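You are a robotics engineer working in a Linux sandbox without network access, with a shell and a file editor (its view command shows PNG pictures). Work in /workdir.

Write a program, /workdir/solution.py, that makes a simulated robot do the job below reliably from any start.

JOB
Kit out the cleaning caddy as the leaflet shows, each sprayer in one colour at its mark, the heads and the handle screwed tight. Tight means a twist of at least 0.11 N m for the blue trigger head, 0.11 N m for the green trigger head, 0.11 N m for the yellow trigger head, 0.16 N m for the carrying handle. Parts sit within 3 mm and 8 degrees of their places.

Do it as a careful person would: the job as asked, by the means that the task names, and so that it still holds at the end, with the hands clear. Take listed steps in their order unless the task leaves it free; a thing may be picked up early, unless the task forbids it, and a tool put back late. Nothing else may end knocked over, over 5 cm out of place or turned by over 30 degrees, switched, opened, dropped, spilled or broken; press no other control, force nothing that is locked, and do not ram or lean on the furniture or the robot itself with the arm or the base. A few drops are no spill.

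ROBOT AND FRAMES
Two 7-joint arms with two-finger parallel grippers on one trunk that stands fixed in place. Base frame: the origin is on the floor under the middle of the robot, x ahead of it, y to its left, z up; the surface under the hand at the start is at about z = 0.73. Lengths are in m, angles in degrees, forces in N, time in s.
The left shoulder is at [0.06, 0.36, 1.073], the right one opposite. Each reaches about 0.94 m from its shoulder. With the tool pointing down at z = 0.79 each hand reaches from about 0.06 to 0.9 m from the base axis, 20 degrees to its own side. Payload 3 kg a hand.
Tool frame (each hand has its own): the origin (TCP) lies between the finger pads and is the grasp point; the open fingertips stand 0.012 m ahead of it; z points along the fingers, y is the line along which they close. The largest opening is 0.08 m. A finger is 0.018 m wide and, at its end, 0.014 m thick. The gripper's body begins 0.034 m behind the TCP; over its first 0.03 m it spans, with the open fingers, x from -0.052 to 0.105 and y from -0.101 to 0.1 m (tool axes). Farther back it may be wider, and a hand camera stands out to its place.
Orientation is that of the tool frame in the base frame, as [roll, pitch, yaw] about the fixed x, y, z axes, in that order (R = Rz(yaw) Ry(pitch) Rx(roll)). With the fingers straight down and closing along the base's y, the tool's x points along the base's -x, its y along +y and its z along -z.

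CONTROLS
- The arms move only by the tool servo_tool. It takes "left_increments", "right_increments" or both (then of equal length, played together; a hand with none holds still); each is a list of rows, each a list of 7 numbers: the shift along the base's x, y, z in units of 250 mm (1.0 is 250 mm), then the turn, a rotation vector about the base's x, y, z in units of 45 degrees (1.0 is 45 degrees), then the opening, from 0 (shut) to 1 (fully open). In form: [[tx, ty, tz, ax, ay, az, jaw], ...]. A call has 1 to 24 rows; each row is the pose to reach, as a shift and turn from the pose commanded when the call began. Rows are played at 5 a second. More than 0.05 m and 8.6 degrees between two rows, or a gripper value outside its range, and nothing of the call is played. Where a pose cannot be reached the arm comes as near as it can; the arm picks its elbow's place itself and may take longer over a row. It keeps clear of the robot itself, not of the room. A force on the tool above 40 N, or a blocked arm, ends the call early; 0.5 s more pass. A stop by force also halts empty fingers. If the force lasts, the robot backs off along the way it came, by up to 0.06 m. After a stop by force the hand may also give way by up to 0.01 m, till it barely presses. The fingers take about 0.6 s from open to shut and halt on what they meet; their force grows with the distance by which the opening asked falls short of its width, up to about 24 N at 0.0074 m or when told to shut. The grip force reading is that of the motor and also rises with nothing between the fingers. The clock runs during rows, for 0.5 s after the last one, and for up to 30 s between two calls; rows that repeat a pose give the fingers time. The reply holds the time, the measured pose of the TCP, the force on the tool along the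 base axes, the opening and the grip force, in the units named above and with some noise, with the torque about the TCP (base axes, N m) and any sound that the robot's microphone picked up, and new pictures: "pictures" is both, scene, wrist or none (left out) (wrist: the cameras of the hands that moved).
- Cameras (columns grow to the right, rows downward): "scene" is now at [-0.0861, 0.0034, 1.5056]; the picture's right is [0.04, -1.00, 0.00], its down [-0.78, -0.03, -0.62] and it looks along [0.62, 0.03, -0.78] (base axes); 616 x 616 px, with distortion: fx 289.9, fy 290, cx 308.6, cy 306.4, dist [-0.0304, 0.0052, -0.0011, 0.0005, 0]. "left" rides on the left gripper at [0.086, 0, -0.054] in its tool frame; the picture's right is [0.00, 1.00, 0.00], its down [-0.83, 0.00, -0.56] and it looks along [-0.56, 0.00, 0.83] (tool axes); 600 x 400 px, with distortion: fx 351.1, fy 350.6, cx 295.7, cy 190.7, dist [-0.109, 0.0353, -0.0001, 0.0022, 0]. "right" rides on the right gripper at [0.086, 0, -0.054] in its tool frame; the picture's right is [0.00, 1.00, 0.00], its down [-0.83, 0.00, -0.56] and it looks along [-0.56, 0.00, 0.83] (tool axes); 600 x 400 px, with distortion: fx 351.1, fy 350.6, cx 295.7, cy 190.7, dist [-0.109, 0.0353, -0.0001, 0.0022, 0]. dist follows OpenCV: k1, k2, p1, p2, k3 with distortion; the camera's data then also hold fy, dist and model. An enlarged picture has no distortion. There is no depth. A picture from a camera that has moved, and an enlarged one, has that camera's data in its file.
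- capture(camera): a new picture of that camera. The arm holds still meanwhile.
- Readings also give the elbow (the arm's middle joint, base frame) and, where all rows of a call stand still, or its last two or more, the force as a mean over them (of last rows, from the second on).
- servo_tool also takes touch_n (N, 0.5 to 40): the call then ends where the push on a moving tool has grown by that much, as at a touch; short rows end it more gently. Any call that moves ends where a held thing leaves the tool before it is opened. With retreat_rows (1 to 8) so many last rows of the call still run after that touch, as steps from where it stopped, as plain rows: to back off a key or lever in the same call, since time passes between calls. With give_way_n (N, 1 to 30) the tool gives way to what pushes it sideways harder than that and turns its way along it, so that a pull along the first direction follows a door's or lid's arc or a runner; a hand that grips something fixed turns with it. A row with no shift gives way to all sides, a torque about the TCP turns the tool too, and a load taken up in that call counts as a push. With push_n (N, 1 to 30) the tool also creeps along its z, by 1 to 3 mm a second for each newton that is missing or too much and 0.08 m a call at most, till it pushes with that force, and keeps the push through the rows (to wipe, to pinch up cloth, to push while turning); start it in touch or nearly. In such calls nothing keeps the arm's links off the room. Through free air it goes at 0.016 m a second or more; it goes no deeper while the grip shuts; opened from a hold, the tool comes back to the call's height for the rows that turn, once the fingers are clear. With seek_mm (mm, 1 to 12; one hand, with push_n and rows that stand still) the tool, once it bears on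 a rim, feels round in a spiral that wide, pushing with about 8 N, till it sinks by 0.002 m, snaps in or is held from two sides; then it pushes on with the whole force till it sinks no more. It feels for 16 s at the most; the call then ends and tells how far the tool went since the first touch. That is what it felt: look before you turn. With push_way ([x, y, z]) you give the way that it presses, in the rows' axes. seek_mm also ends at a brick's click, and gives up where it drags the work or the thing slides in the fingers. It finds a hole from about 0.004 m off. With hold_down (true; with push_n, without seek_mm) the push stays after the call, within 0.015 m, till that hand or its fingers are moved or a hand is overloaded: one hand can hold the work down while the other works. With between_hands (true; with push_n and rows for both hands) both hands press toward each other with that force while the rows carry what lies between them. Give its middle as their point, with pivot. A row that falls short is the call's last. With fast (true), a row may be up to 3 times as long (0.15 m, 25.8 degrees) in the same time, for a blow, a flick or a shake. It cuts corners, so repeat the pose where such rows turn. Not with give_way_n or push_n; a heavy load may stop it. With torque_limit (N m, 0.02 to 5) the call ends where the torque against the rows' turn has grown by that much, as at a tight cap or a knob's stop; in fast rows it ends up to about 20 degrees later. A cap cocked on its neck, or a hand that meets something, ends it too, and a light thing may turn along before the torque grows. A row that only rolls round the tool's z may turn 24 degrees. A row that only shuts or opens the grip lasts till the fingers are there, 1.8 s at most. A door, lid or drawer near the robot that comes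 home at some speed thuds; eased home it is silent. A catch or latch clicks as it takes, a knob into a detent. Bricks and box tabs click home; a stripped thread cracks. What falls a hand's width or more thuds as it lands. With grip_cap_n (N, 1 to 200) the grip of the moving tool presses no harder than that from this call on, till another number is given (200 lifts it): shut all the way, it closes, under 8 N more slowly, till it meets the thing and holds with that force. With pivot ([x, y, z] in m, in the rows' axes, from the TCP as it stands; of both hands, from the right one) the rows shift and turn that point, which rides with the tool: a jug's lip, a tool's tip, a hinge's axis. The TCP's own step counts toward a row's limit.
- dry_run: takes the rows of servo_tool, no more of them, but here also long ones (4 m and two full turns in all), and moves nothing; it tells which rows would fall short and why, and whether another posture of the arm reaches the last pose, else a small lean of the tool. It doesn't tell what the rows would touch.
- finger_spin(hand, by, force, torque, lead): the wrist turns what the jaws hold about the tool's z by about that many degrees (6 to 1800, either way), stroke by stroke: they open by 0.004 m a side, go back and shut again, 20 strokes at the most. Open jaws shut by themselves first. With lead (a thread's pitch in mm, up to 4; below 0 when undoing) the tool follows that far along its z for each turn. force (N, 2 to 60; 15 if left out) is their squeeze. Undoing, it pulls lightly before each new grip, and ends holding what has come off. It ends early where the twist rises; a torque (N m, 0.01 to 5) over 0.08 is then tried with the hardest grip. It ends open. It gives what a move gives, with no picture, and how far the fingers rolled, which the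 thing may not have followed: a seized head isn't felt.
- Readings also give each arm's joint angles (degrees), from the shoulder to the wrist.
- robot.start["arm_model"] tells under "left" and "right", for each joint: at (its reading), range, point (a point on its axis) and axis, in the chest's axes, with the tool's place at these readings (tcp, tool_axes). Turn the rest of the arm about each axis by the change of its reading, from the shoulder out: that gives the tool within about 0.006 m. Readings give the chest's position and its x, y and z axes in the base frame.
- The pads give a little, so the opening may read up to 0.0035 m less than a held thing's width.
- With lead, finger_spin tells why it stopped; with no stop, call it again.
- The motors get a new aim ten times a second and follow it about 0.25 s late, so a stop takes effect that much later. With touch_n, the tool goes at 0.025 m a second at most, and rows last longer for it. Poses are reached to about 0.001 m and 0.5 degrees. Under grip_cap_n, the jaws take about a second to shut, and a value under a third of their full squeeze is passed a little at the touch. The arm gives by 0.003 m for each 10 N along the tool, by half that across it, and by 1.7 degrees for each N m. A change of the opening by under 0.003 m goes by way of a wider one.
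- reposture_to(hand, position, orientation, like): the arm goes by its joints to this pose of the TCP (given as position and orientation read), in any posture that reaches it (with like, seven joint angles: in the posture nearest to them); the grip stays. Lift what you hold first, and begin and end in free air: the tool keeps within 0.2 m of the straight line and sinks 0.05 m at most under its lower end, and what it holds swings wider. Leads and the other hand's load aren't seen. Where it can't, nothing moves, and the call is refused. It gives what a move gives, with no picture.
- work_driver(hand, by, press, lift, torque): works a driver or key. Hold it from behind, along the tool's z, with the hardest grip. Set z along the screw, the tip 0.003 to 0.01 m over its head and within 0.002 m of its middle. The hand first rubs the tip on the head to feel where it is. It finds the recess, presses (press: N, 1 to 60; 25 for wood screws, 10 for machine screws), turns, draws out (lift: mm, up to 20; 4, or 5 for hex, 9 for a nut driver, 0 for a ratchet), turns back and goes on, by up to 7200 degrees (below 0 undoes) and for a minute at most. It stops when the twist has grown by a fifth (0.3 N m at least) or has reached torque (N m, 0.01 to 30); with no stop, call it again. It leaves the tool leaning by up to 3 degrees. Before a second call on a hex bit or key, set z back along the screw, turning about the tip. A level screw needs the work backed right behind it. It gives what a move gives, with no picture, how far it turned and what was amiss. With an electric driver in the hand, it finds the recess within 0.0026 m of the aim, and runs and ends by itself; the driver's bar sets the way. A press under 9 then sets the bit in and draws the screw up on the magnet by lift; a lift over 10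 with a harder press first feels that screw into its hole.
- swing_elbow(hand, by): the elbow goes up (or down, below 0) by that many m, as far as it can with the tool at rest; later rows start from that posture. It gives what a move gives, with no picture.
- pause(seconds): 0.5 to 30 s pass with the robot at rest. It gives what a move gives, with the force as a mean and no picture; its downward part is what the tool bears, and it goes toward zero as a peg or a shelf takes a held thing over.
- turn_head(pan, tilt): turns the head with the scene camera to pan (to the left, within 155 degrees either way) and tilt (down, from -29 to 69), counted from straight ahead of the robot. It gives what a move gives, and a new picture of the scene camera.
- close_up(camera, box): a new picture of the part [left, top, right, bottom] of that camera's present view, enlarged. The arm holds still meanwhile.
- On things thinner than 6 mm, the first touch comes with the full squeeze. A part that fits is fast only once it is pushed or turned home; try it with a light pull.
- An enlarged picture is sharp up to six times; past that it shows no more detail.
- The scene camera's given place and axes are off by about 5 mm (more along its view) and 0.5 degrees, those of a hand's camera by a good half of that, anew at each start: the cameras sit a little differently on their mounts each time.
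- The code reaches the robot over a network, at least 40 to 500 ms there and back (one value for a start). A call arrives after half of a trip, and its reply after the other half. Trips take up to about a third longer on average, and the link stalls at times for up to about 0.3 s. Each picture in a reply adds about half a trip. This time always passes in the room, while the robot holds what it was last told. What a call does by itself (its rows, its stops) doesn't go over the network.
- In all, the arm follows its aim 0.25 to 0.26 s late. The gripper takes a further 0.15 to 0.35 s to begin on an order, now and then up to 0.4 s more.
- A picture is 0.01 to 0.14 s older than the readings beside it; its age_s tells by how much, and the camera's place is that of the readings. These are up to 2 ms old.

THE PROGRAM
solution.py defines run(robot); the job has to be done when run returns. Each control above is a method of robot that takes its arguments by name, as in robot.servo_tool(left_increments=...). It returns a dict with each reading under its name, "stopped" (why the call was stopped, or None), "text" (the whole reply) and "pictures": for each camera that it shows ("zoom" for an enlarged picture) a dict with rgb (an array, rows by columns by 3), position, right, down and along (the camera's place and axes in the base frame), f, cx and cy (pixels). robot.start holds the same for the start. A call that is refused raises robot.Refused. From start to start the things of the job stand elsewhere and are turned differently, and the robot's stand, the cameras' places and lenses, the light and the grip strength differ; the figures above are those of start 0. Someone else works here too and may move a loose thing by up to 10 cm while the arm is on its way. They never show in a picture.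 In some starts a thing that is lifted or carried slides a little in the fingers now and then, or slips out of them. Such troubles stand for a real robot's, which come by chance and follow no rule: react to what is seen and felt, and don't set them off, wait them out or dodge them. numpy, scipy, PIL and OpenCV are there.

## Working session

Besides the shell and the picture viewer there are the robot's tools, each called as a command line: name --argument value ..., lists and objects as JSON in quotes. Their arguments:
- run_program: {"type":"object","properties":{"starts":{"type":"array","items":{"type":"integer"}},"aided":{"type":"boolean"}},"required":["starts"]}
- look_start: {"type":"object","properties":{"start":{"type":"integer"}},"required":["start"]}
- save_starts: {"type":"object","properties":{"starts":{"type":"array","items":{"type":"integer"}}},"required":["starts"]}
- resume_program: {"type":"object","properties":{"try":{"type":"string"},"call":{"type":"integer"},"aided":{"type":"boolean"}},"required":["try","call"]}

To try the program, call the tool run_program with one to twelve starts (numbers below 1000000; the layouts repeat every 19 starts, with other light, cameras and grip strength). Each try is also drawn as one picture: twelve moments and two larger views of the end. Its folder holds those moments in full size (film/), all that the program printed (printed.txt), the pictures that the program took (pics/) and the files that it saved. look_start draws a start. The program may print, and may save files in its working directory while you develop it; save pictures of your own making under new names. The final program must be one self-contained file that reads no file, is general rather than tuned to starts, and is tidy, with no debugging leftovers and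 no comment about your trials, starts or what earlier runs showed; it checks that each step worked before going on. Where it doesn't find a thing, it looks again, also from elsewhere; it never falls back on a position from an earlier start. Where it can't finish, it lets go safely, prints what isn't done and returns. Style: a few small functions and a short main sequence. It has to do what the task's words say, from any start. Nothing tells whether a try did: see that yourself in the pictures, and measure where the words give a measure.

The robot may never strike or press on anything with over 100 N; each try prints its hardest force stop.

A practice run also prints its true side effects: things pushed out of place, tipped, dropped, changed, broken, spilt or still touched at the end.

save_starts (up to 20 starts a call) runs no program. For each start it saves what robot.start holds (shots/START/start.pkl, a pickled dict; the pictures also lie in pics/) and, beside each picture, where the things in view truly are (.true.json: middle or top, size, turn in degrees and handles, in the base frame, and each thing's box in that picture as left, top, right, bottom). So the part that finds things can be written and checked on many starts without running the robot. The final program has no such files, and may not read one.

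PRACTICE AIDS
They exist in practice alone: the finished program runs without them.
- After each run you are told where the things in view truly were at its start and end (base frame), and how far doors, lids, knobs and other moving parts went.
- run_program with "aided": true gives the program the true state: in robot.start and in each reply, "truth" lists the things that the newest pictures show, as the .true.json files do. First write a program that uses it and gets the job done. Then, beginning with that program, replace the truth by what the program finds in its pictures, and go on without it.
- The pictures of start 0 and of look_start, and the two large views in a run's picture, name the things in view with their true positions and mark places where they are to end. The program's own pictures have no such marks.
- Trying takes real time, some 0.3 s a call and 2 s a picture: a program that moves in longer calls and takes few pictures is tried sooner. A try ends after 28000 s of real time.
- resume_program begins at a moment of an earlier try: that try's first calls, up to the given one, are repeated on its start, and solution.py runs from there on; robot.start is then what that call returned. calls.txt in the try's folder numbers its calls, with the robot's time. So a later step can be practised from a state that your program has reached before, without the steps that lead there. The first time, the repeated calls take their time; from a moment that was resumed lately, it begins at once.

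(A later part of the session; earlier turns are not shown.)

View /workdir/dev/a.png

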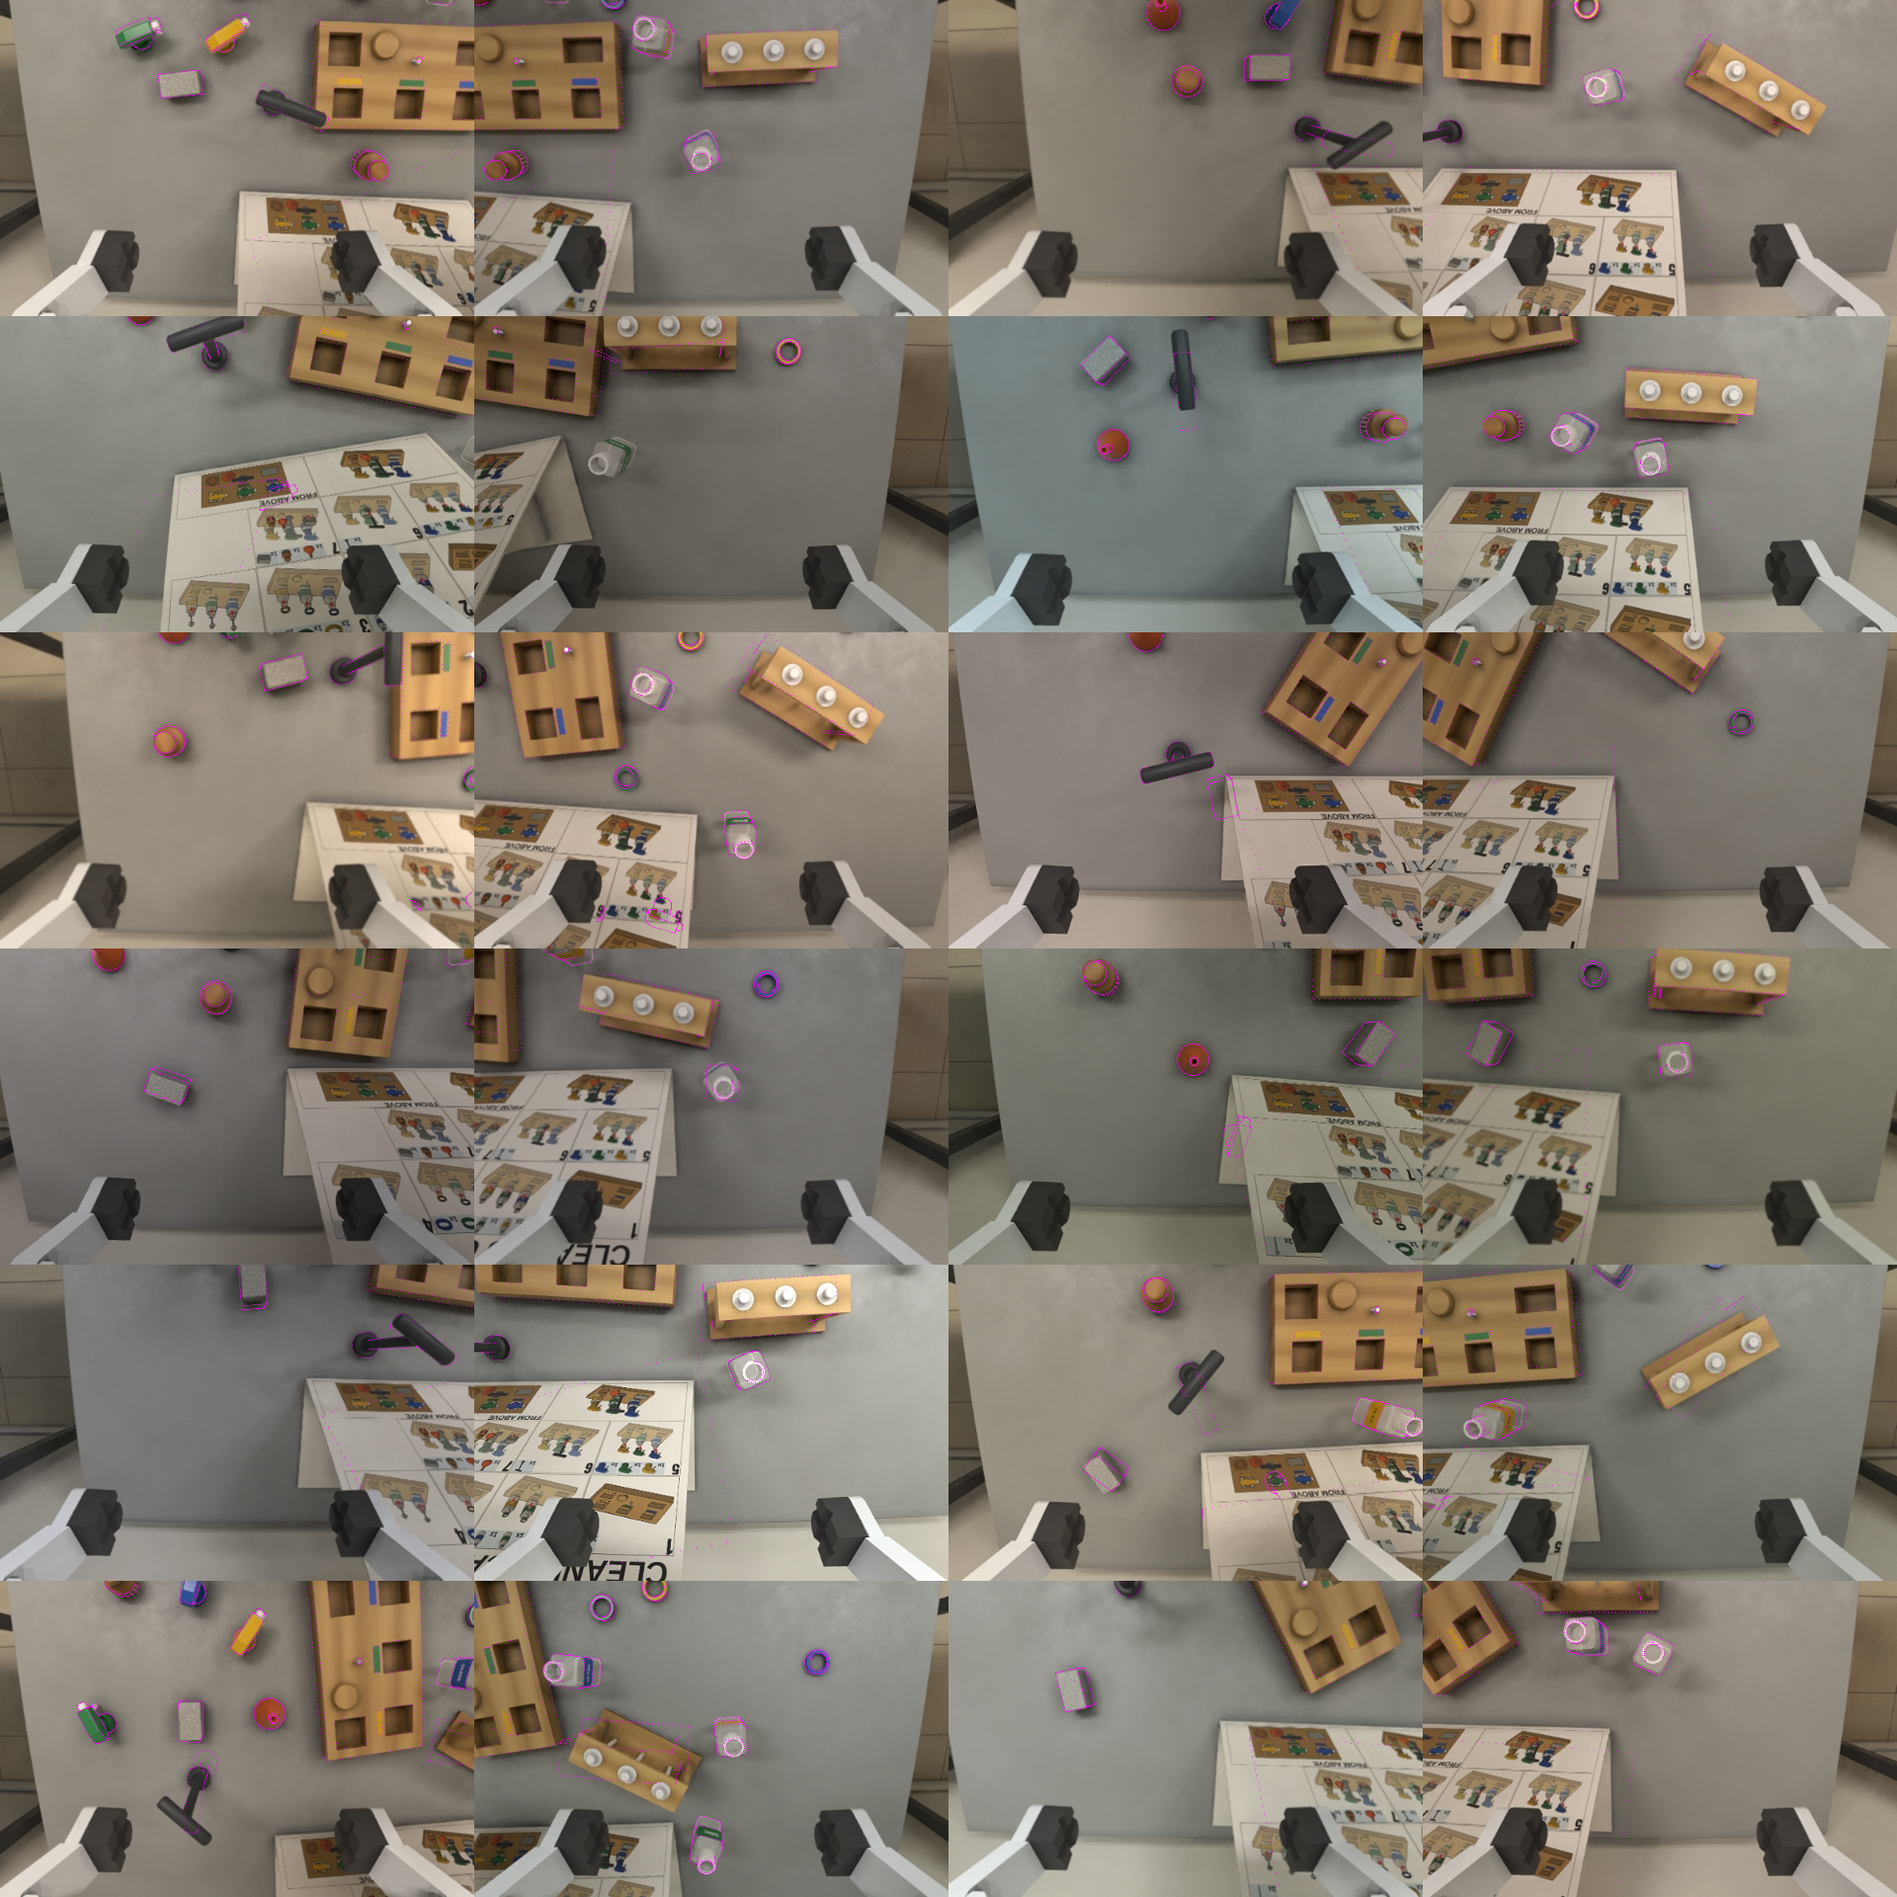

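```bash
cd /workdir && ls && ls dev runs && wc src/* && cat build.sh && cat src/a_shapes.py
```

```text
build.sh
dev
pics
runs
shots
solution.py
src
start0
dev:
a.png
b.png
ba.py
calL0.npy
cls.py
e1.py
e2.py
e3.py
e4.py
e5.py
e6.py
e7.py
lib0.py
lib1.py
m0.png
m1.png
m1.py
m2.png
m2.py
mont.py
sheet.py
t_plan.py
t_search.py
tv.py
vis0.py

runs:
002_start0
004_start0
005_start0
006_start0
006_start19
006_start38
006_start57
006_start76
006_start95
007_start0
008_start0
009_start0
010_start0
011_start0
011_start1
011_start10
011_start11
011_start2
011_start3
011_start4
011_start5
011_start6
011_start7
011_start8
011_start9
  257  1236  9931 src/a_shapes.py
  231  1485 11735 src/b_vision.py
  182  1117  9275 src/c_arm.py
  199  1299 10381 src/d_cell.py
  242  1346 11033 src/e_work.py
   64   478  3948 src/z_debug.py
 1175  6961 56303 total
#!/bin/bash
cd /workdir
cat src/a_shapes.py src/b_vision.py src/c_arm.py src/d_cell.py src/e_work.py src/z_debug.py > solution.py
"""Kit out the cleaning caddy: bottles, neck rings, dip tubes, trigger heads, handle, accessories.

Every thing is modelled as a few convex solids. The same models serve to find it in the
pictures (by colour, then by its edges) and to keep the hands clear of it. Models are written
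in mm about the middle of the thing's foot; all else is in m, degrees and the base frame.
"""
import itertools
from collections import namedtuple
from functools import lru_cache

import cv2
import numpy as np
from scipy.spatial import ConvexHull
from scipy.spatial.transform import Rotation

TABLE = 0.73
UP = np.array([0.0, 0.0, 1.0])
COLOURS = ("blue", "green", "yellow")


class Trouble(Exception):
    """A step did not work out."""


# ---------------------------------------------------------------- geometry

def frame(position=(0, 0, 0), yaw=0.0, axes=None):
    pose = np.eye(4)
    cos, sin = np.cos(np.radians(yaw)), np.sin(np.radians(yaw))
    pose[:3, :3] = [[cos, -sin, 0], [sin, cos, 0], [0, 0, 1]] if axes is None else axes
    pose[:3, 3] = position
    return pose


def nudge(change):
    """The frame of a small shift (mm) and turn (degrees)."""
    return frame(change[:3] / 1000, axes=cv2.Rodrigues(np.radians(change[3:6]))[0])


def carry(pose, points):
    return points @ pose[:3, :3].T + pose[:3, 3]


def unit(v):
    return v / (np.linalg.norm(v, axis=-1, keepdims=True) + 1e-12)


def wrap(angle, period=360):
    return (angle + period / 2) % period - period / 2


def yaw_of(pose):
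    return np.degrees(np.arctan2(pose[1, 0], pose[0, 0]))


def tilt_of(pose):
    return np.degrees(np.arccos(np.clip(pose[2, 2], -1, 1)))


class Solid:
    """A convex piece of one colour. A flat one is a mark or an opening in a surface."""

    def __init__(self, colour, corners):
        self.colour = colour
        self.corners = np.array(corners, float) / 1000
        self.flat = np.ptp(self.corners, axis=0).min() < 3e-4
        self.hull = ConvexHull(self.corners)
        self.planes = np.unique(self.hull.equations.round(6), axis=0)

    def distance(self, points):
        return (points @ self.planes[:, :3].T + self.planes[:, 3]).max(-1)

    def hides(self, eye, points):
        """Which points lie behind this piece, seen from the eye."""
        start = self.planes[:, :3] @ eye + self.planes[:, 3] + 2e-4
        rate = (points - eye) @ self.planes[:, :3].T + 1e-12
        reach = -start / rate
        enter = np.where(rate < 0, reach, 0).max(1)
        return enter < np.where(rate > 0, reach, 1).min(1).clip(max=1)

    def edges(self, spacing):
        """Rows of: a point on an edge, the edge's direction, the normals of its two faces."""
        normals, rows = self.hull.equations[:, :3], []
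        for face, (corners, beside) in enumerate(zip(self.hull.simplices, self.hull.neighbors)):
            for k, other in enumerate(beside):
                a, b = self.corners[np.delete(corners, k)]
                length = np.linalg.norm(b - a)
                if other > face and normals[face] @ normals[other] < 0.9999 and length > 5e-4:
                    count = int(length / spacing) + 1
                    rows += [[a + (b - a) * (i + 0.5) / count, (b - a) / length,
                              normals[face], normals[other]] for i in range(count)]
        return np.array(rows)

    def skin(self, spacing):
        """Points spread over the surface, and their normals."""
        faces = self.corners[self.hull.simplices]
        area = np.linalg.norm(np.cross(faces[:, 1] - faces[:, 0], faces[:, 2] - faces[:, 0]), axis=1)
        count = max(12, int(area.sum() / 2 / spacing ** 2))
        which = np.searchsorted(np.cumsum(area), (np.arange(count) + 0.5) / count * area.sum())
        mix = np.random.default_rng(0).dirichlet([1, 1, 1], count)
        return np.einsum("nk,nkd->nd", mix, faces[which]), self.hull.equations[which, :3]


def lathe(*profile, at=(0, 0), sides=32):
    """Corners of a body of revolution, from (radius, height) pairs."""
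    turn = np.arange(sides) * 2 * np.pi / sides
    return np.array([[at[0] + r * np.cos(a), at[1] + r * np.sin(a), z] for r, z in profile for a in turn])


def box(x, y, z):
    return np.array(list(itertools.product(x, y, z)), float)


def square(width, depth, z, at=(0, 0), radius=0):
    """Corners of an upright box with rounded upright edges."""
    corners = [(at[0] + i * (width / 2 - radius), at[1] + j * (depth / 2 - radius))
               for i in (-1, 1) for j in (-1, 1)]
    return np.vstack([lathe(*[(radius, h) for h in z], at=c, sides=16 if radius else 1) for c in corners])


def level(corners, height):
    """Lay an upright body down along x, at this height."""
    return corners[:, [2, 0, 1]] + [0, 0, height]


class Shape:
    """A thing's solids, with sample points on its edges and on its outer surface."""

    def __init__(self, *pieces, period=0):
        self.solids = [Solid(*piece) for piece in pieces]
        self.period = period  # the turn after which it looks the same; 0 for a round thing
        self.corners = np.vstack([s.corners for s in self.solids])
        self.top = self.corners[:, 2].max()
        self.radius = np.linalg.norm(self.corners[:, :2], axis=1).max()
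        size = np.linalg.norm(np.ptp(self.corners, axis=0))
        self.edges = np.vstack([s.edges(size / 40) for s in self.solids])
        self.skin = {}
        for solid in self.solids:
            points, normals = solid.skin(np.clip(size / 25, 0.002, 0.009))
            bare = np.all([s.distance(points + 1e-4 * normals) > 0 for s in self.solids], axis=0)
            self.skin.setdefault(solid.colour, []).extend(zip(points[bare], normals[bare]))
        self.skin = {colour: np.array(rows) for colour, rows in self.skin.items()}
        self.cloud = np.vstack([self.edges[:, 0]] + [rows[:, 0] for rows in self.skin.values()])


# ---------------------------------------------------------------- the things

SOCKETS = {"blue": (-100, 40), "green": (0, 40), "yellow": (100, 40)}
STUD, BOSS, BRUSH_POCKET, PUMICE_POCKET = (0, -25), (50, -47), (110, -40), (-100, -40)


def caddy_shape():
    top = (30, 30.15)
    return Shape(
        ("wood", square(300, 160, (0, 30))),
        *[(colour, square(40, 10, top, (x, 7.25))) for colour, (x, _) in SOCKETS.items()],
        *[(None, square(46.3, 46.3, top, at)) for at in SOCKETS.values()],
        (None, square(62.4, 37.5, top, PUMICE_POCKET)),
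        (None, square(49.3, 49.3, top, BRUSH_POCKET)),
        (None, lathe((4, 30), (4, 41), at=STUD, sides=12)),
        period=360)


def rack_shape():
    return Shape(
        ("wood", square(180, 76, (0, 6))),
        ("wood", square(160, 44, (100, 106))),
        *[("wood", square(8, 44, (6, 100), (x, 0))) for x in (-76, 76)],
        period=180)


def leaflet_shape():
    return Shape(("white", [[x, y, z] for x, z in ((-75, 2), (-72, 0), (78, 263), (75, 265))
                            for y in (-205, 205)]), period=360)


def bottle_shape(colour):
    return Shape(
        (colour, square(44.4, 44.4, (31, 61), radius=6)),
        (None, np.vstack([square(44, 44, (0, 74), radius=6), square(38, 38, (78,), radius=5)])),
        ("white", lathe((13.3, 78), (13.3, 104))),
        (None, lathe((10.5, 104), (10.5, 104.15))),
        period=90)


def ring_shape(colour):
    return Shape((colour, lathe((18.7, 0), (18.7, 7.4), (18.1, 8))),
                 (None, lathe((14.2, 8), (14.2, 8.15))))


def tube_shape():
    return Shape(("white", lathe((12.5, 90), (12.5, 92))),
                 ("white", lathe((6, 92), (6, 101), (5, 102))),
                 ("white", lathe((3, 0), (3, 90), sides=12)))


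def head_shape(colour):
    side = np.array([(-32, 52.5), (8, 52.5), (21.5, 46.5), (24.7, 37), (16, 31), (-10, 31), (-32, 38)])
    middle = side.mean(0)
    body = [[x, y, z] for y, size in ((8, 1), (9.8, 0.93), (-8, 1), (-9.8, 0.93))
            for x, z in middle + (side - middle) * [0.5 + size / 2, size]]
    return Shape(
        (colour, body),
        (colour, lathe((16.5, 0), (16.5, 19), (15, 20.5))),
        (colour, lathe((10, 20.5), (10, 31))),
        ("white", level(lathe((6.5, -32), (6.5, -40), (4.5, -42), sides=16), 45.5)),
        (None, [[x, y, z] for x, z in ((-29, 37), (-22, 35), (-36, 12), (-30, 10)) for y in (-4.5, 4.5)]),
        period=360)


def handle_shape():
    return Shape(("black", level(lathe((8, -40), (9, -39), (9, 39), (8, 40), sides=24), 147)),
                 ("black", lathe((7, 10), (7, 140), sides=24)),
                 ("black", lathe((20, 0), (20, 9), (19, 10))),
                 period=180)


def funnel_shape():
    return Shape(("orange", lathe((25, 0), (25, 8), (6.3, 38))),
                 ("orange", lathe((6.3, 38), (5.6, 58))))


def brush_shape():
    return Shape(("wood", lathe((23, 17), (23, 30), (20, 33))),
                 ("wood", lathe((10.5, 33), (10.5, 44))),
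                 ("wood", lathe((11, 42), (14.5, 45), (15.5, 50), (15, 55), (12, 59), (8, 60))),
                 (None, lathe((22, 0), (21, 17))))


def pumice_shape():
    return Shape(("stone", square(60, 35, (0, 36), radius=1.5)), period=180)


class Thing:
    """A thing and where it is believed to be: in the room, or on what carries it."""

    def __init__(self, name, shape):
        self.name, self.shape = name, shape
        self.carrier, self.place = None, None

    @property
    def pose(self):
        return self.place if self.carrier is None else self.carrier.pose @ self.place

    @pose.setter
    def pose(self, pose):
        self.place = pose if self.carrier is None else np.linalg.inv(self.carrier.pose) @ pose

    def rest_on(self, carrier):
        pose = self.pose
        self.carrier = carrier
        self.pose = pose

    def hides(self, eye, points):
        back = np.linalg.inv(self.pose)
        eye, points = carry(back, eye), carry(back, points)
        return np.any([s.hides(eye, points) for s in self.shape.solids if not s.flat], axis=0)
```

```bash
cd /workdir && cat src/b_vision.py src/c_arm.py
```

```text
# ---------------------------------------------------------------- seeing

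def ramp(value, low, high):
    return np.clip((value - low) / (high - low), 0, 1)


def sample(image, pixels):
    pixels = pixels.astype(np.float32)
    return cv2.remap(image, pixels[..., 0], pixels[..., 1], cv2.INTER_LINEAR)


class View:
    """A picture with its camera, and how well each of its pixels fits each colour."""

    def __init__(self, picture, mount=np.zeros(7), fingers=()):
        axes = np.array([picture[k] for k in ("right", "down", "along")]).T
        self.given = frame(picture["position"], axes=Rotation.from_matrix(axes).as_matrix())
        self.mount, self.fingers = mount, list(fingers)
        self.focal = np.array([picture["f"], picture.get("fy", picture["f"])])
        self.centre = np.array([picture["cx"], picture["cy"]])
        self.lens = picture.get("dist", np.zeros(5))
        rgb = cv2.GaussianBlur(picture["rgb"].astype(np.float32), (0, 0), 0.7)
        self.size = np.array(rgb.shape[1::-1])
        rgb /= self.table_colour(rgb)
        shade = np.log(rgb + 0.15)
        self.contrast = 2 * shade - shade.mean(2, keepdims=True)
        self.colours = self.sort_colours(rgb)

    @property
    def eye(self):
        return carry(self.given, self.mount[:3] / 1000)

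    def pixels(self, points, mount=None):
        mount = self.mount if mount is None else mount
        camera = self.given @ nudge(mount)
        x, y, z = np.moveaxis((points - camera[:3, 3]) @ camera[:3, :3], -1, 0)
        z = np.maximum(z, 1e-3) / (1 + mount[6] / 100)
        x, y = np.clip(x / z, -1.6, 1.6), np.clip(y / z, -1.6, 1.6)
        k1, k2, p1, p2, _ = self.lens
        r = x * x + y * y
        bulge = 1 + r * (k1 + k2 * r) + 2 * (p1 * y + p2 * x)
        return np.stack([x * bulge + p2 * r, y * bulge + p1 * r], -1) * self.focal + self.centre

    def inside(self, pixels):
        return ((pixels > 2) & (pixels < self.size - 3)).all(-1)

    def table_colour(self, rgb):
        """The colour of the grey table top, which serves as the white balance."""
        pixels = self.pixels(box(np.arange(0.2, 0.9, 0.01), np.arange(-0.6, 0.6, 0.01), [TABLE]))
        pixels = pixels[self.inside(pixels)].astype(int)
        seen = rgb[pixels[:, 1], pixels[:, 0]] if len(pixels) > 50 else rgb.reshape(-1, 3)[::50]
        purity = np.ptp(seen, axis=1) / (seen.max(1) + 1)
        return np.median(seen[purity <= max(0.27, np.percentile(purity, 15))], axis=0) + 1

    @staticmethod
    def sort_colours(rgb):
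        hue, purity, value = cv2.split(cv2.cvtColor(rgb, cv2.COLOR_RGB2HSV))
        grey, lit = ramp(purity, 0.3, 0.18), ramp(value, 0.12, 0.25)
        speckle = np.sqrt(abs(cv2.cornerMinEigenVal(np.log(rgb.mean(2) + 0.1), 7))) + 1e-6
        return {
            "blue": ramp(abs(hue - 218), 35, 20) * ramp(purity, 0.25, 0.45) * lit,
            "green": ramp(abs(hue - 142), 50, 30) * ramp(purity, 0.15, 0.35) * lit,
            "yellow": ramp(abs(hue - 49), 12, 9) * ramp(purity, 0.25, 0.45) * lit,
            "orange": ramp(abs(hue - 14), 11, 8) * ramp(purity, 0.4, 0.6),
            "wood": ramp(abs(hue - 31.5), 10, 7) * ramp(purity, 0.22, 0.38),
            "black": ramp(value, 0.7, 0.52) * ramp(purity, 0.4, 0.25),
            "white": ramp(value, 1.1, 1.3) * grey,
            "stone": ramp(speckle / np.median(speckle), 1.5, 3) * grey * ramp(abs(value - 0.9), 0.6, 0.45)}

    def cover(self, thing, margin):
        """The pixels that a thing takes up."""
        mask = np.zeros(self.size[::-1], np.uint8)
        for solid in thing.shape.solids:
            points = carry(thing.pose, np.vstack([solid.corners, solid.corners.mean(0)]))
            if ((points - self.eye) @ self.given[:3, 2]).min() > 0.01:
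                cv2.fillConvexPoly(mask, cv2.convexHull(self.pixels(points).round().astype(np.int32)), 1)
        return cv2.dilate(mask, np.ones((2 * margin + 1,) * 2, np.uint8)) > 0


def outline(view, thing, others):
    """The points of the thing's edges that show in this view, and the edges' directions."""
    pose = thing.pose
    points = carry(pose, thing.shape.edges[:, 0])
    along, face, other = np.moveaxis(thing.shape.edges[:, 1:] @ pose[:3, :3].T, 1, 0)
    towards = unit(view.eye - points)
    a, b = (face * towards).sum(1), (other * towards).sum(1)
    crease = (np.minimum(a, b) > 0.15) & ((face * other).sum(1) < 0.5)
    shows = ((a * b < 0) | crease) & view.inside(view.pixels(points))
    points, along, towards = points[shows], along[shows], towards[shows]
    outwards = unit(face + other)[shows]
    for blocker in [thing, *others, *view.fingers]:
        if len(points):
            shows = ~blocker.hides(view.eye, points + 3e-4 * outwards)
            points, along, outwards = points[shows], along[shows], outwards[shows]
    return points, along


def nearest_edges(view, points, along, reach):
    """For each model point, the picture's edge within reach (px): its pixel, normal and strength."""
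    pixels = view.pixels(points)
    across = unit(view.pixels(points + 1e-4 * along) - pixels)[:, ::-1] * [1, -1]
    steps = np.arange(-np.ceil(reach) - 1.5, np.ceil(reach) + 1.6, 0.5)
    lines = pixels[:, None] + steps[:, None] * across[:, None]
    sideways = across[:, None, ::-1] * [1, -1]
    profile = sum(sample(view.contrast, lines + k * sideways) for k in (-1, 0, 1)) / 3
    slope = np.linalg.norm(profile[:, 2:] - profile[:, :-2], axis=2)
    before, here, after, steps = slope[:, :-2], slope[:, 1:-1], slope[:, 2:], steps[2:-2]
    merit = np.sqrt(here) * ((here >= before) & (here > after)) * np.exp(-(steps / reach) ** 2)
    best = np.arange(len(points)), merit.argmax(1)
    bend = np.minimum(before[best] - 2 * here[best] + after[best], -1e-6)
    offset = steps[best[1]] + 0.25 * np.clip((before[best] - after[best]) / bend, -1, 1)
    return pixels + offset[:, None] * across, across, ramp(here[best], 0.015, 0.08) * (merit[best] > 0)


STANDING = (20, 20, 0, 0, 0, 20)
REACH = (5, 3, 2, 1.2, 0.8, 0.8)


def fit(thing, views, others, slack=STANDING, about=None, reach=REACH):
    """Shift the thing until its edges lie on those in the pictures; return the share that does.

    slack tells how far (mm, degrees) it may shift and turn in the frame about; seven more values
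    let the camera's mount give as well. reach tells how far (mm) an edge is sought in each round.
    """
    start, about = thing.pose, thing.pose if about is None else about
    slack = np.r_[slack, np.zeros(13 - len(slack))]
    mount, change = views[0].mount, np.zeros(13)
    free = np.eye(13)[slack > 0] * slack

    def moved(by):
        return about @ nudge(by) @ np.linalg.inv(about) @ start

    def misses(by):
        return np.concatenate([
            ((view.pixels(carry(moved(by), points), view.mount + by[6:] - change[6:]) - pixels) * across).sum(1)
            for view, points, pixels, across, _, _ in matches])

    for span in reach:
        matches = []
        for view in views:
            points, along = outline(view, thing, others)
            if len(points) > 8:
                within = max(1.5, span / 1000 * view.focal[0] / np.linalg.norm(points.mean(0) - view.eye))
                matches.append((view, carry(np.linalg.inv(thing.pose), points),
                                *nearest_edges(view, points, along, within), np.full(len(points), within)))
        if not matches:
            thing.pose = start
            return 0.0
        strength, within = (np.concatenate([m[k] for m in matches]) for k in (4, 5))
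        miss, step = misses(change), np.zeros(len(free))
        slopes = np.array([misses(change + 1e-3 * way) - miss for way in free]).T * 1e3
        for _ in range(4):
            weight = strength / (1 + (3 * (miss + slopes @ step) / within) ** 2) / within ** 2
            step = -np.linalg.solve(slopes.T @ (weight[:, None] * slopes) + np.eye(len(free)),
                                    slopes.T @ (weight * miss) + change[slack > 0] / slack[slack > 0])
        change = change + step @ free
        thing.pose = moved(change)
        if slack[6:].any():
            for view in views:
                view.mount = mount + change[6:]
    return float(np.mean(strength * (abs(miss + slopes @ step) < 0.6 * within)))


def evidence(view, thing, others):
    """Per colour of the thing, a map from -1 (another colour) to 1; 0 where other things show."""
    free = np.ones(view.size[::-1], bool)
    for other in [*others, *view.fingers]:
        free &= ~view.cover(other, 3)
    return {c: (2 * view.colours[c] - 1) * free for c in thing.shape.skin if c}


def likeness(thing, view, maps, poses, halo=True):
    """How well the picture's colours fit the thing at each of these poses."""
    main = thing.shape.solids[0].colour
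    axes, places = poses[:, :3, :3].transpose(0, 2, 1), poses[:, None, :3, 3]
    total = 0
    for colour, image in maps.items():
        skin = thing.shape.skin[colour]
        skin = skin[::len(skin) // (70 if colour == main else 12) + 1]
        points = skin[:, 0] @ axes + places
        facing = np.maximum(((skin[:, 1] @ axes) * unit(view.eye - points)).sum(2), 0)
        share = 1 if len(maps) == 1 else 0.65 if colour == main else 0.35 / (len(maps) - 1)
        total += share * (facing * sample(image, view.pixels(points))).sum(1) / (facing.sum(1) + len(skin) / 20)
    around = lathe((1.1 * thing.shape.radius + 0.006, thing.shape.skin[main][:, 0, 2].mean()), sides=12)
    return total - halo * np.maximum(sample(maps[main], view.pixels(around @ axes + places)), 0).mean(1)


def upright_poses(rows):
    """Poses on the table from rows of x, y and yaw."""
    poses = np.tile(frame((0, 0, TABLE)), (len(rows), 1, 1))
    poses[:, :3, :3] = Rotation.from_euler("z", rows[:, 2:], degrees=True).as_matrix()
    poses[:, :2, 3] = rows[:, :2]
    return poses


def search(thing, views, others, area):
    """Seek the thing, standing on the table within area (x and y limits); return how sure that is."""
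    shape, main = thing.shape, thing.shape.solids[0].colour
    step = np.clip(shape.radius / 5, 0.004, 0.025)
    turn = np.degrees(step / shape.radius) if shape.period else 0
    spots = box(np.arange(*area[0], step), np.arange(*area[1], step), [TABLE + shape.skin[main][:, 0, 2].mean()])
    maps, likely, seen = [evidence(view, thing, others) for view in views], False, []
    for view, image in zip(views, maps):
        pixels = view.pixels(spots)
        width = int(0.03 * view.focal[0] / (view.eye[2] - TABLE)) * 2 + 1
        near = cv2.blur(np.maximum(image[main], 0), (width, width))
        column, row = np.clip(pixels, 0, view.size - 1).astype(int).T
        likely = np.maximum(likely, near[row, column] * view.inside(pixels))
    spots = spots[np.argsort(-likely)[:min(900, np.sum(likely > 0.03))], :2]
    if not len(spots):
        return 0.0

    def best(rows, count):
        score = np.zeros(len(rows))
        for view, image in zip(views, maps):
            middle = view.pixels(np.c_[rows[:, :2], np.full(len(rows), TABLE)])
            shows = np.flatnonzero((abs(middle - view.size / 2) < 0.7 * view.size).all(1))
            if len(shows):
                score[shows] += likeness(thing, view, image, upright_poses(rows[shows]))
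        order = np.argsort(-score)[:count]
        return rows[order], score[order]

    yaws = np.arange(0, shape.period, turn) if turn else [0]
    rows, _ = best(np.array([(*spot, yaw) for spot in spots for yaw in yaws]), 30)
    for scale in (1 / 2, 1 / 5):
        closer = np.unique(box(*[(-1, 0, 1)] * 3) * [step, step, turn], axis=0) * scale
        rows, score = best((rows[:, None] + closer).reshape(-1, 3), 30)
    thing.carrier, thing.place = None, upright_poses(rows)[0]
    return score[0]


# ---------------------------------------------------------------- the arms
# An aim is (x, y, z, yaw, lean): the fingers point down, turned by yaw about the vertical and
# leaning about the line along which they close, the camera's side rising with the lean.

FINGER = Shape((None, box((-9.5, 9.5), (0, 14.5), (12, -9))),
               (None, np.vstack([box((-9.5, 9.5), (4, 14.5), [-9]), box((-11, 11), (14, 27), (-24, -45))])))
HAND = Shape((None, np.vstack([box((-21, 21), (-102, 102), [-34]), box((-32, 32), (-104, 104), (-100, -250))])),
             (None, box((-53, 0), (-18, 18), (-44, -250))),
             (None, [[x, y, z] for x, z in ((72, -62), (95, -48), (109, -68), (30, -88), (30, -250), (109, -250))
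                     for y in (-14, 14)]),
             (None, lathe((46, -105), (46, -300), sides=12)))
CAMERA, SIGHT = np.array([0.086, 0, -0.054]), np.array([-0.56, 0, 0.83])
UPPER_ARM, FOREARM, WRIST_BACK, WRIST_ASIDE, WRIST_SIZE = 0.327, 0.393, 0.207, 0.088, 0.075


def tool_frame(aim):
    lean = cv2.Rodrigues(np.radians([0.0, aim[4], 0.0]))[0]
    return frame(aim[:3], aim[3]) @ frame(axes=lean * [-1, 1, -1])


def aim_of(pose, near_yaw):
    yaw = np.degrees(np.arctan2(-pose[0, 1], pose[1, 1]))
    return np.r_[pose[:3, 3], near_yaw + wrap(yaw - near_yaw), np.degrees(np.arctan2(pose[2, 0], -pose[2, 2]))]


def raised(aim, by):
    return aim + [0, 0, by, 0, 0]


def backed(aim, height):
    """The aim drawn back along the fingers up to this height."""
    along = tool_frame(aim)[:3, 2]
    return aim + np.r_[along / along[2] * max(height - aim[2], 0), 0, 0]


def sighting(target, distance, yaw, lean):
    """The aim from which the hand's camera has the target in the middle of its picture."""
    axes = tool_frame([0, 0, 0, yaw, lean])[:3, :3]
    return np.r_[target - axes @ (CAMERA + distance * SIGHT), yaw, lean]


def across(v, axis):
    return unit(v - (v @ axis) * axis)


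class Arm:
    """One arm: its readings, its moves and its camera."""

    def __init__(self, robot, side):
        self.robot, self.side, self.reply = robot, side, robot.start
        model = robot.start["arm_model"][side]
        self.shoulder = np.array(robot.start["chest position"]) + model["point"][1]
        self.outwards = np.sign(self.shoulder[1])
        way = -np.sign(np.dot(model["axis"][6], model["tool_axes"][2]))
        self.roll_range = np.sort(way * np.array(model["range"][6]))
        self.sent, self.aim = self.pose, aim_of(self.pose, 0)
        self.opening, self.held, self.mount = 0.08, None, np.zeros(7)

    def read(self, name):
        return np.array(self.reply[f"{self.side}_{name}"])

    @property
    def pose(self):
        axes = Rotation.from_euler("xyz", self.read("orientation"), degrees=True).as_matrix()
        return frame(self.read("position"), axes=axes)

    def bearing(self, point):
        return np.degrees(np.arctan2(*(point[:2] - self.shoulder[:2])[::-1]))

    def posture(self, aim):
        """The wrist's place with the elbow up, and how hard the aim is to reach (inf: out of reach)."""
        axes = tool_frame(aim)[:3, :3]
        flange = aim[:3] - WRIST_BACK * axes[:, 2]
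        aside = across((self.shoulder - flange) * [1, 1, 0], axes[:, 2])
        for _ in range(3):
            wrist = flange + WRIST_ASIDE * aside
            span, out = np.linalg.norm(wrist - self.shoulder), unit(wrist - self.shoulder)
            dip = np.arccos(np.clip((FOREARM ** 2 + span ** 2 - UPPER_ARM ** 2) / (2 * FOREARM * span), -1, 1)) + 0.21
            forearm = np.cos(dip) * out - np.sin(dip) * across(UP, out)
            aside = across(-forearm, axes[:, 2])
        plain = aim[3] - self.bearing(wrist)
        roll = plain + wrap(np.degrees(np.arctan2(aside @ axes[:, 1], aside @ axes[:, 0])) - plain)
        bend = np.degrees(np.arccos(forearm @ axes[:, 2]))
        room = np.array([(0.71 - span) / 0.05, (span - 0.225) / 0.06, (bend - 15) / 15, (165 - bend) / 20,
                         (roll - self.roll_range[0] - 10) / 20, (self.roll_range[1] - 10 - roll) / 20,
                         (aim[1] * self.outwards + 0.3) / 0.15, (aside @ (self.shoulder - flange)) / 0.05])
        return wrist, np.inf if room.min() < 0 else 3 * np.sum(np.maximum(1 - room, 0) ** 2)

    def gaps(self, aim, opening, cloud):
        """How far each piece of the hand, the wrist and the fingers stay from the table and the cloud."""
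        tool, (wrist, _) = tool_frame(aim), self.posture(aim)
        cloud = cloud[np.linalg.norm(cloud - carry(tool, -0.08 * UP), axis=1) < 0.27]
        local = carry(np.linalg.inv(tool), cloud)
        gaps = [min(s.distance(local).min(initial=1), carry(tool, s.corners)[:, 2].min() - TABLE) for s in HAND.solids]
        gaps.append(min(np.linalg.norm(cloud - wrist, axis=1).min(initial=1), wrist[2] - TABLE) - WRIST_SIZE)
        local = local[cloud[:, 2] > aim[2] - tip_depth(aim[4])]
        local[:, 1] = abs(local[:, 1]) - opening / 2
        return np.array(gaps + [min(s.distance(local).min(initial=1) for s in FINGER.solids)])

    def fingers(self):
        pair = [Thing("finger", FINGER), Thing("finger", FINGER)]
        for finger, yaw in zip(pair, (0, 180)):
            finger.pose = self.pose @ frame(yaw=yaw) @ frame((0, self.read("opening") / 2, 0))
        return pair

    def view(self):
        """The picture of the hand's camera that came with the last move, else a new one."""
        if self.side not in self.reply.get("pictures", {}):
            self.reply = self.robot.capture(camera=self.side)
        return View(self.reply["pictures"][self.side], self.mount, self.fingers())

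    def stretch(self, aim, step=0.04, turn=7.5):
        """Rows (aims with the opening) from the present aim to this one, which becomes the present."""
        change = aim - self.aim
        count = int(np.ceil(max(np.linalg.norm(change[:3]) / step, np.hypot(*change[3:]) / turn, 1) - 1e-6))
        rows = [np.r_[self.aim + change * (i + 1) / count, self.opening] for i in range(count)]
        self.aim = np.array(aim, float)
        return rows

    def rest(self, opening=None):
        """A row that stands still, and one that then sets the opening."""
        rows = self.stretch(self.aim)
        if opening is not None:
            self.opening = opening
            rows += self.stretch(self.aim)
        return rows

    def play(self, rows, look=False, **options):
        """Run the rows, in as many calls as it takes; return why they were stopped, if they were."""
        rows = rows + rows[-1:] * look
        while rows:
            table, previous = [], np.zeros(3)
            for row in rows[:24]:
                turn = Rotation.from_matrix(tool_frame(row)[:3, :3] @ self.sent[:3, :3].T).as_rotvec(degrees=True)
                turn = min(turn, turn - 360 * unit(turn), key=lambda v: np.linalg.norm(v - previous))
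                if table and np.linalg.norm(turn - previous) > 8.5 and abs(row[4] - rows[0][4]) > 0:
                    break
                table.append([*((row[:3] - self.sent[:3, 3]) / 0.25), *(turn / 45), row[5] / 0.08])
                previous = turn
            last, rows = rows[len(table) - 1], rows[len(table):]
            self.reply = self.robot.servo_tool(**{f"{self.side}_increments": np.array(table).tolist()},
                                               pictures="wrist" if look and not rows else "none", **options)
            stopped = self.follow(last, options, at_rest=not rows)
            if stopped:
                return stopped
        return None

    def follow(self, last, options, at_rest):
        """Keep track of the pose that the arm is commanded to after a call that was to end at last."""
        stopped, pose, sent = self.reply["stopped"], self.pose, tool_frame(last)
        miss = pose[:3, 3] - sent[:3, 3]
        twist = Rotation.from_matrix(pose[:3, :3] @ sent[:3, :3].T).as_rotvec(degrees=True)
        if stopped and "row's line" in stopped:
            way = unit(sent[:3, 3] - self.sent[:3, 3])
            sent[:3, 3] += way * (miss @ way)
        elif not stopped and "push_n" in options and "seek_mm" not in options:
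            sent[2, 3] = pose[2, 3] - 0.0003 * self.read("force")[2]
        elif stopped or "seek_mm" in options or np.linalg.norm(miss) > 0.008 or np.linalg.norm(twist) > 4:
            roll = self.read("joint angles")[6] * self.outwards
            self.sent, self.aim = pose, aim_of(pose, roll + self.bearing(pose[:3, 3]))
            return stopped or "the arm fell short"
        elif at_rest and self.aim[2] > TABLE + 0.2:
            self.sent = frame(sent[:3, 3] + miss / 4, axes=nudge(np.r_[0, 0, 0, twist / 4])[:3, :3] @ sent[:3, :3])
            return None
        self.sent = sent
        if at_rest or stopped:
            self.aim = np.r_[sent[:3, 3], last[3:5]]
        return stopped

    def move(self, *aims, look=False, step=0.04, **options):
        rows = []
        for aim in aims:
            if np.abs(aim - self.aim).max() > 1e-5:
                rows += rows[-1:] + self.stretch(aim, step)
        return self.play(rows or self.rest(), look, **options)


def tip_depth(lean):
    """How far the fingertips reach below the grasp point."""
    return 0.012 * np.cos(np.radians(lean)) + 0.009 * abs(np.sin(np.radians(lean)))
```

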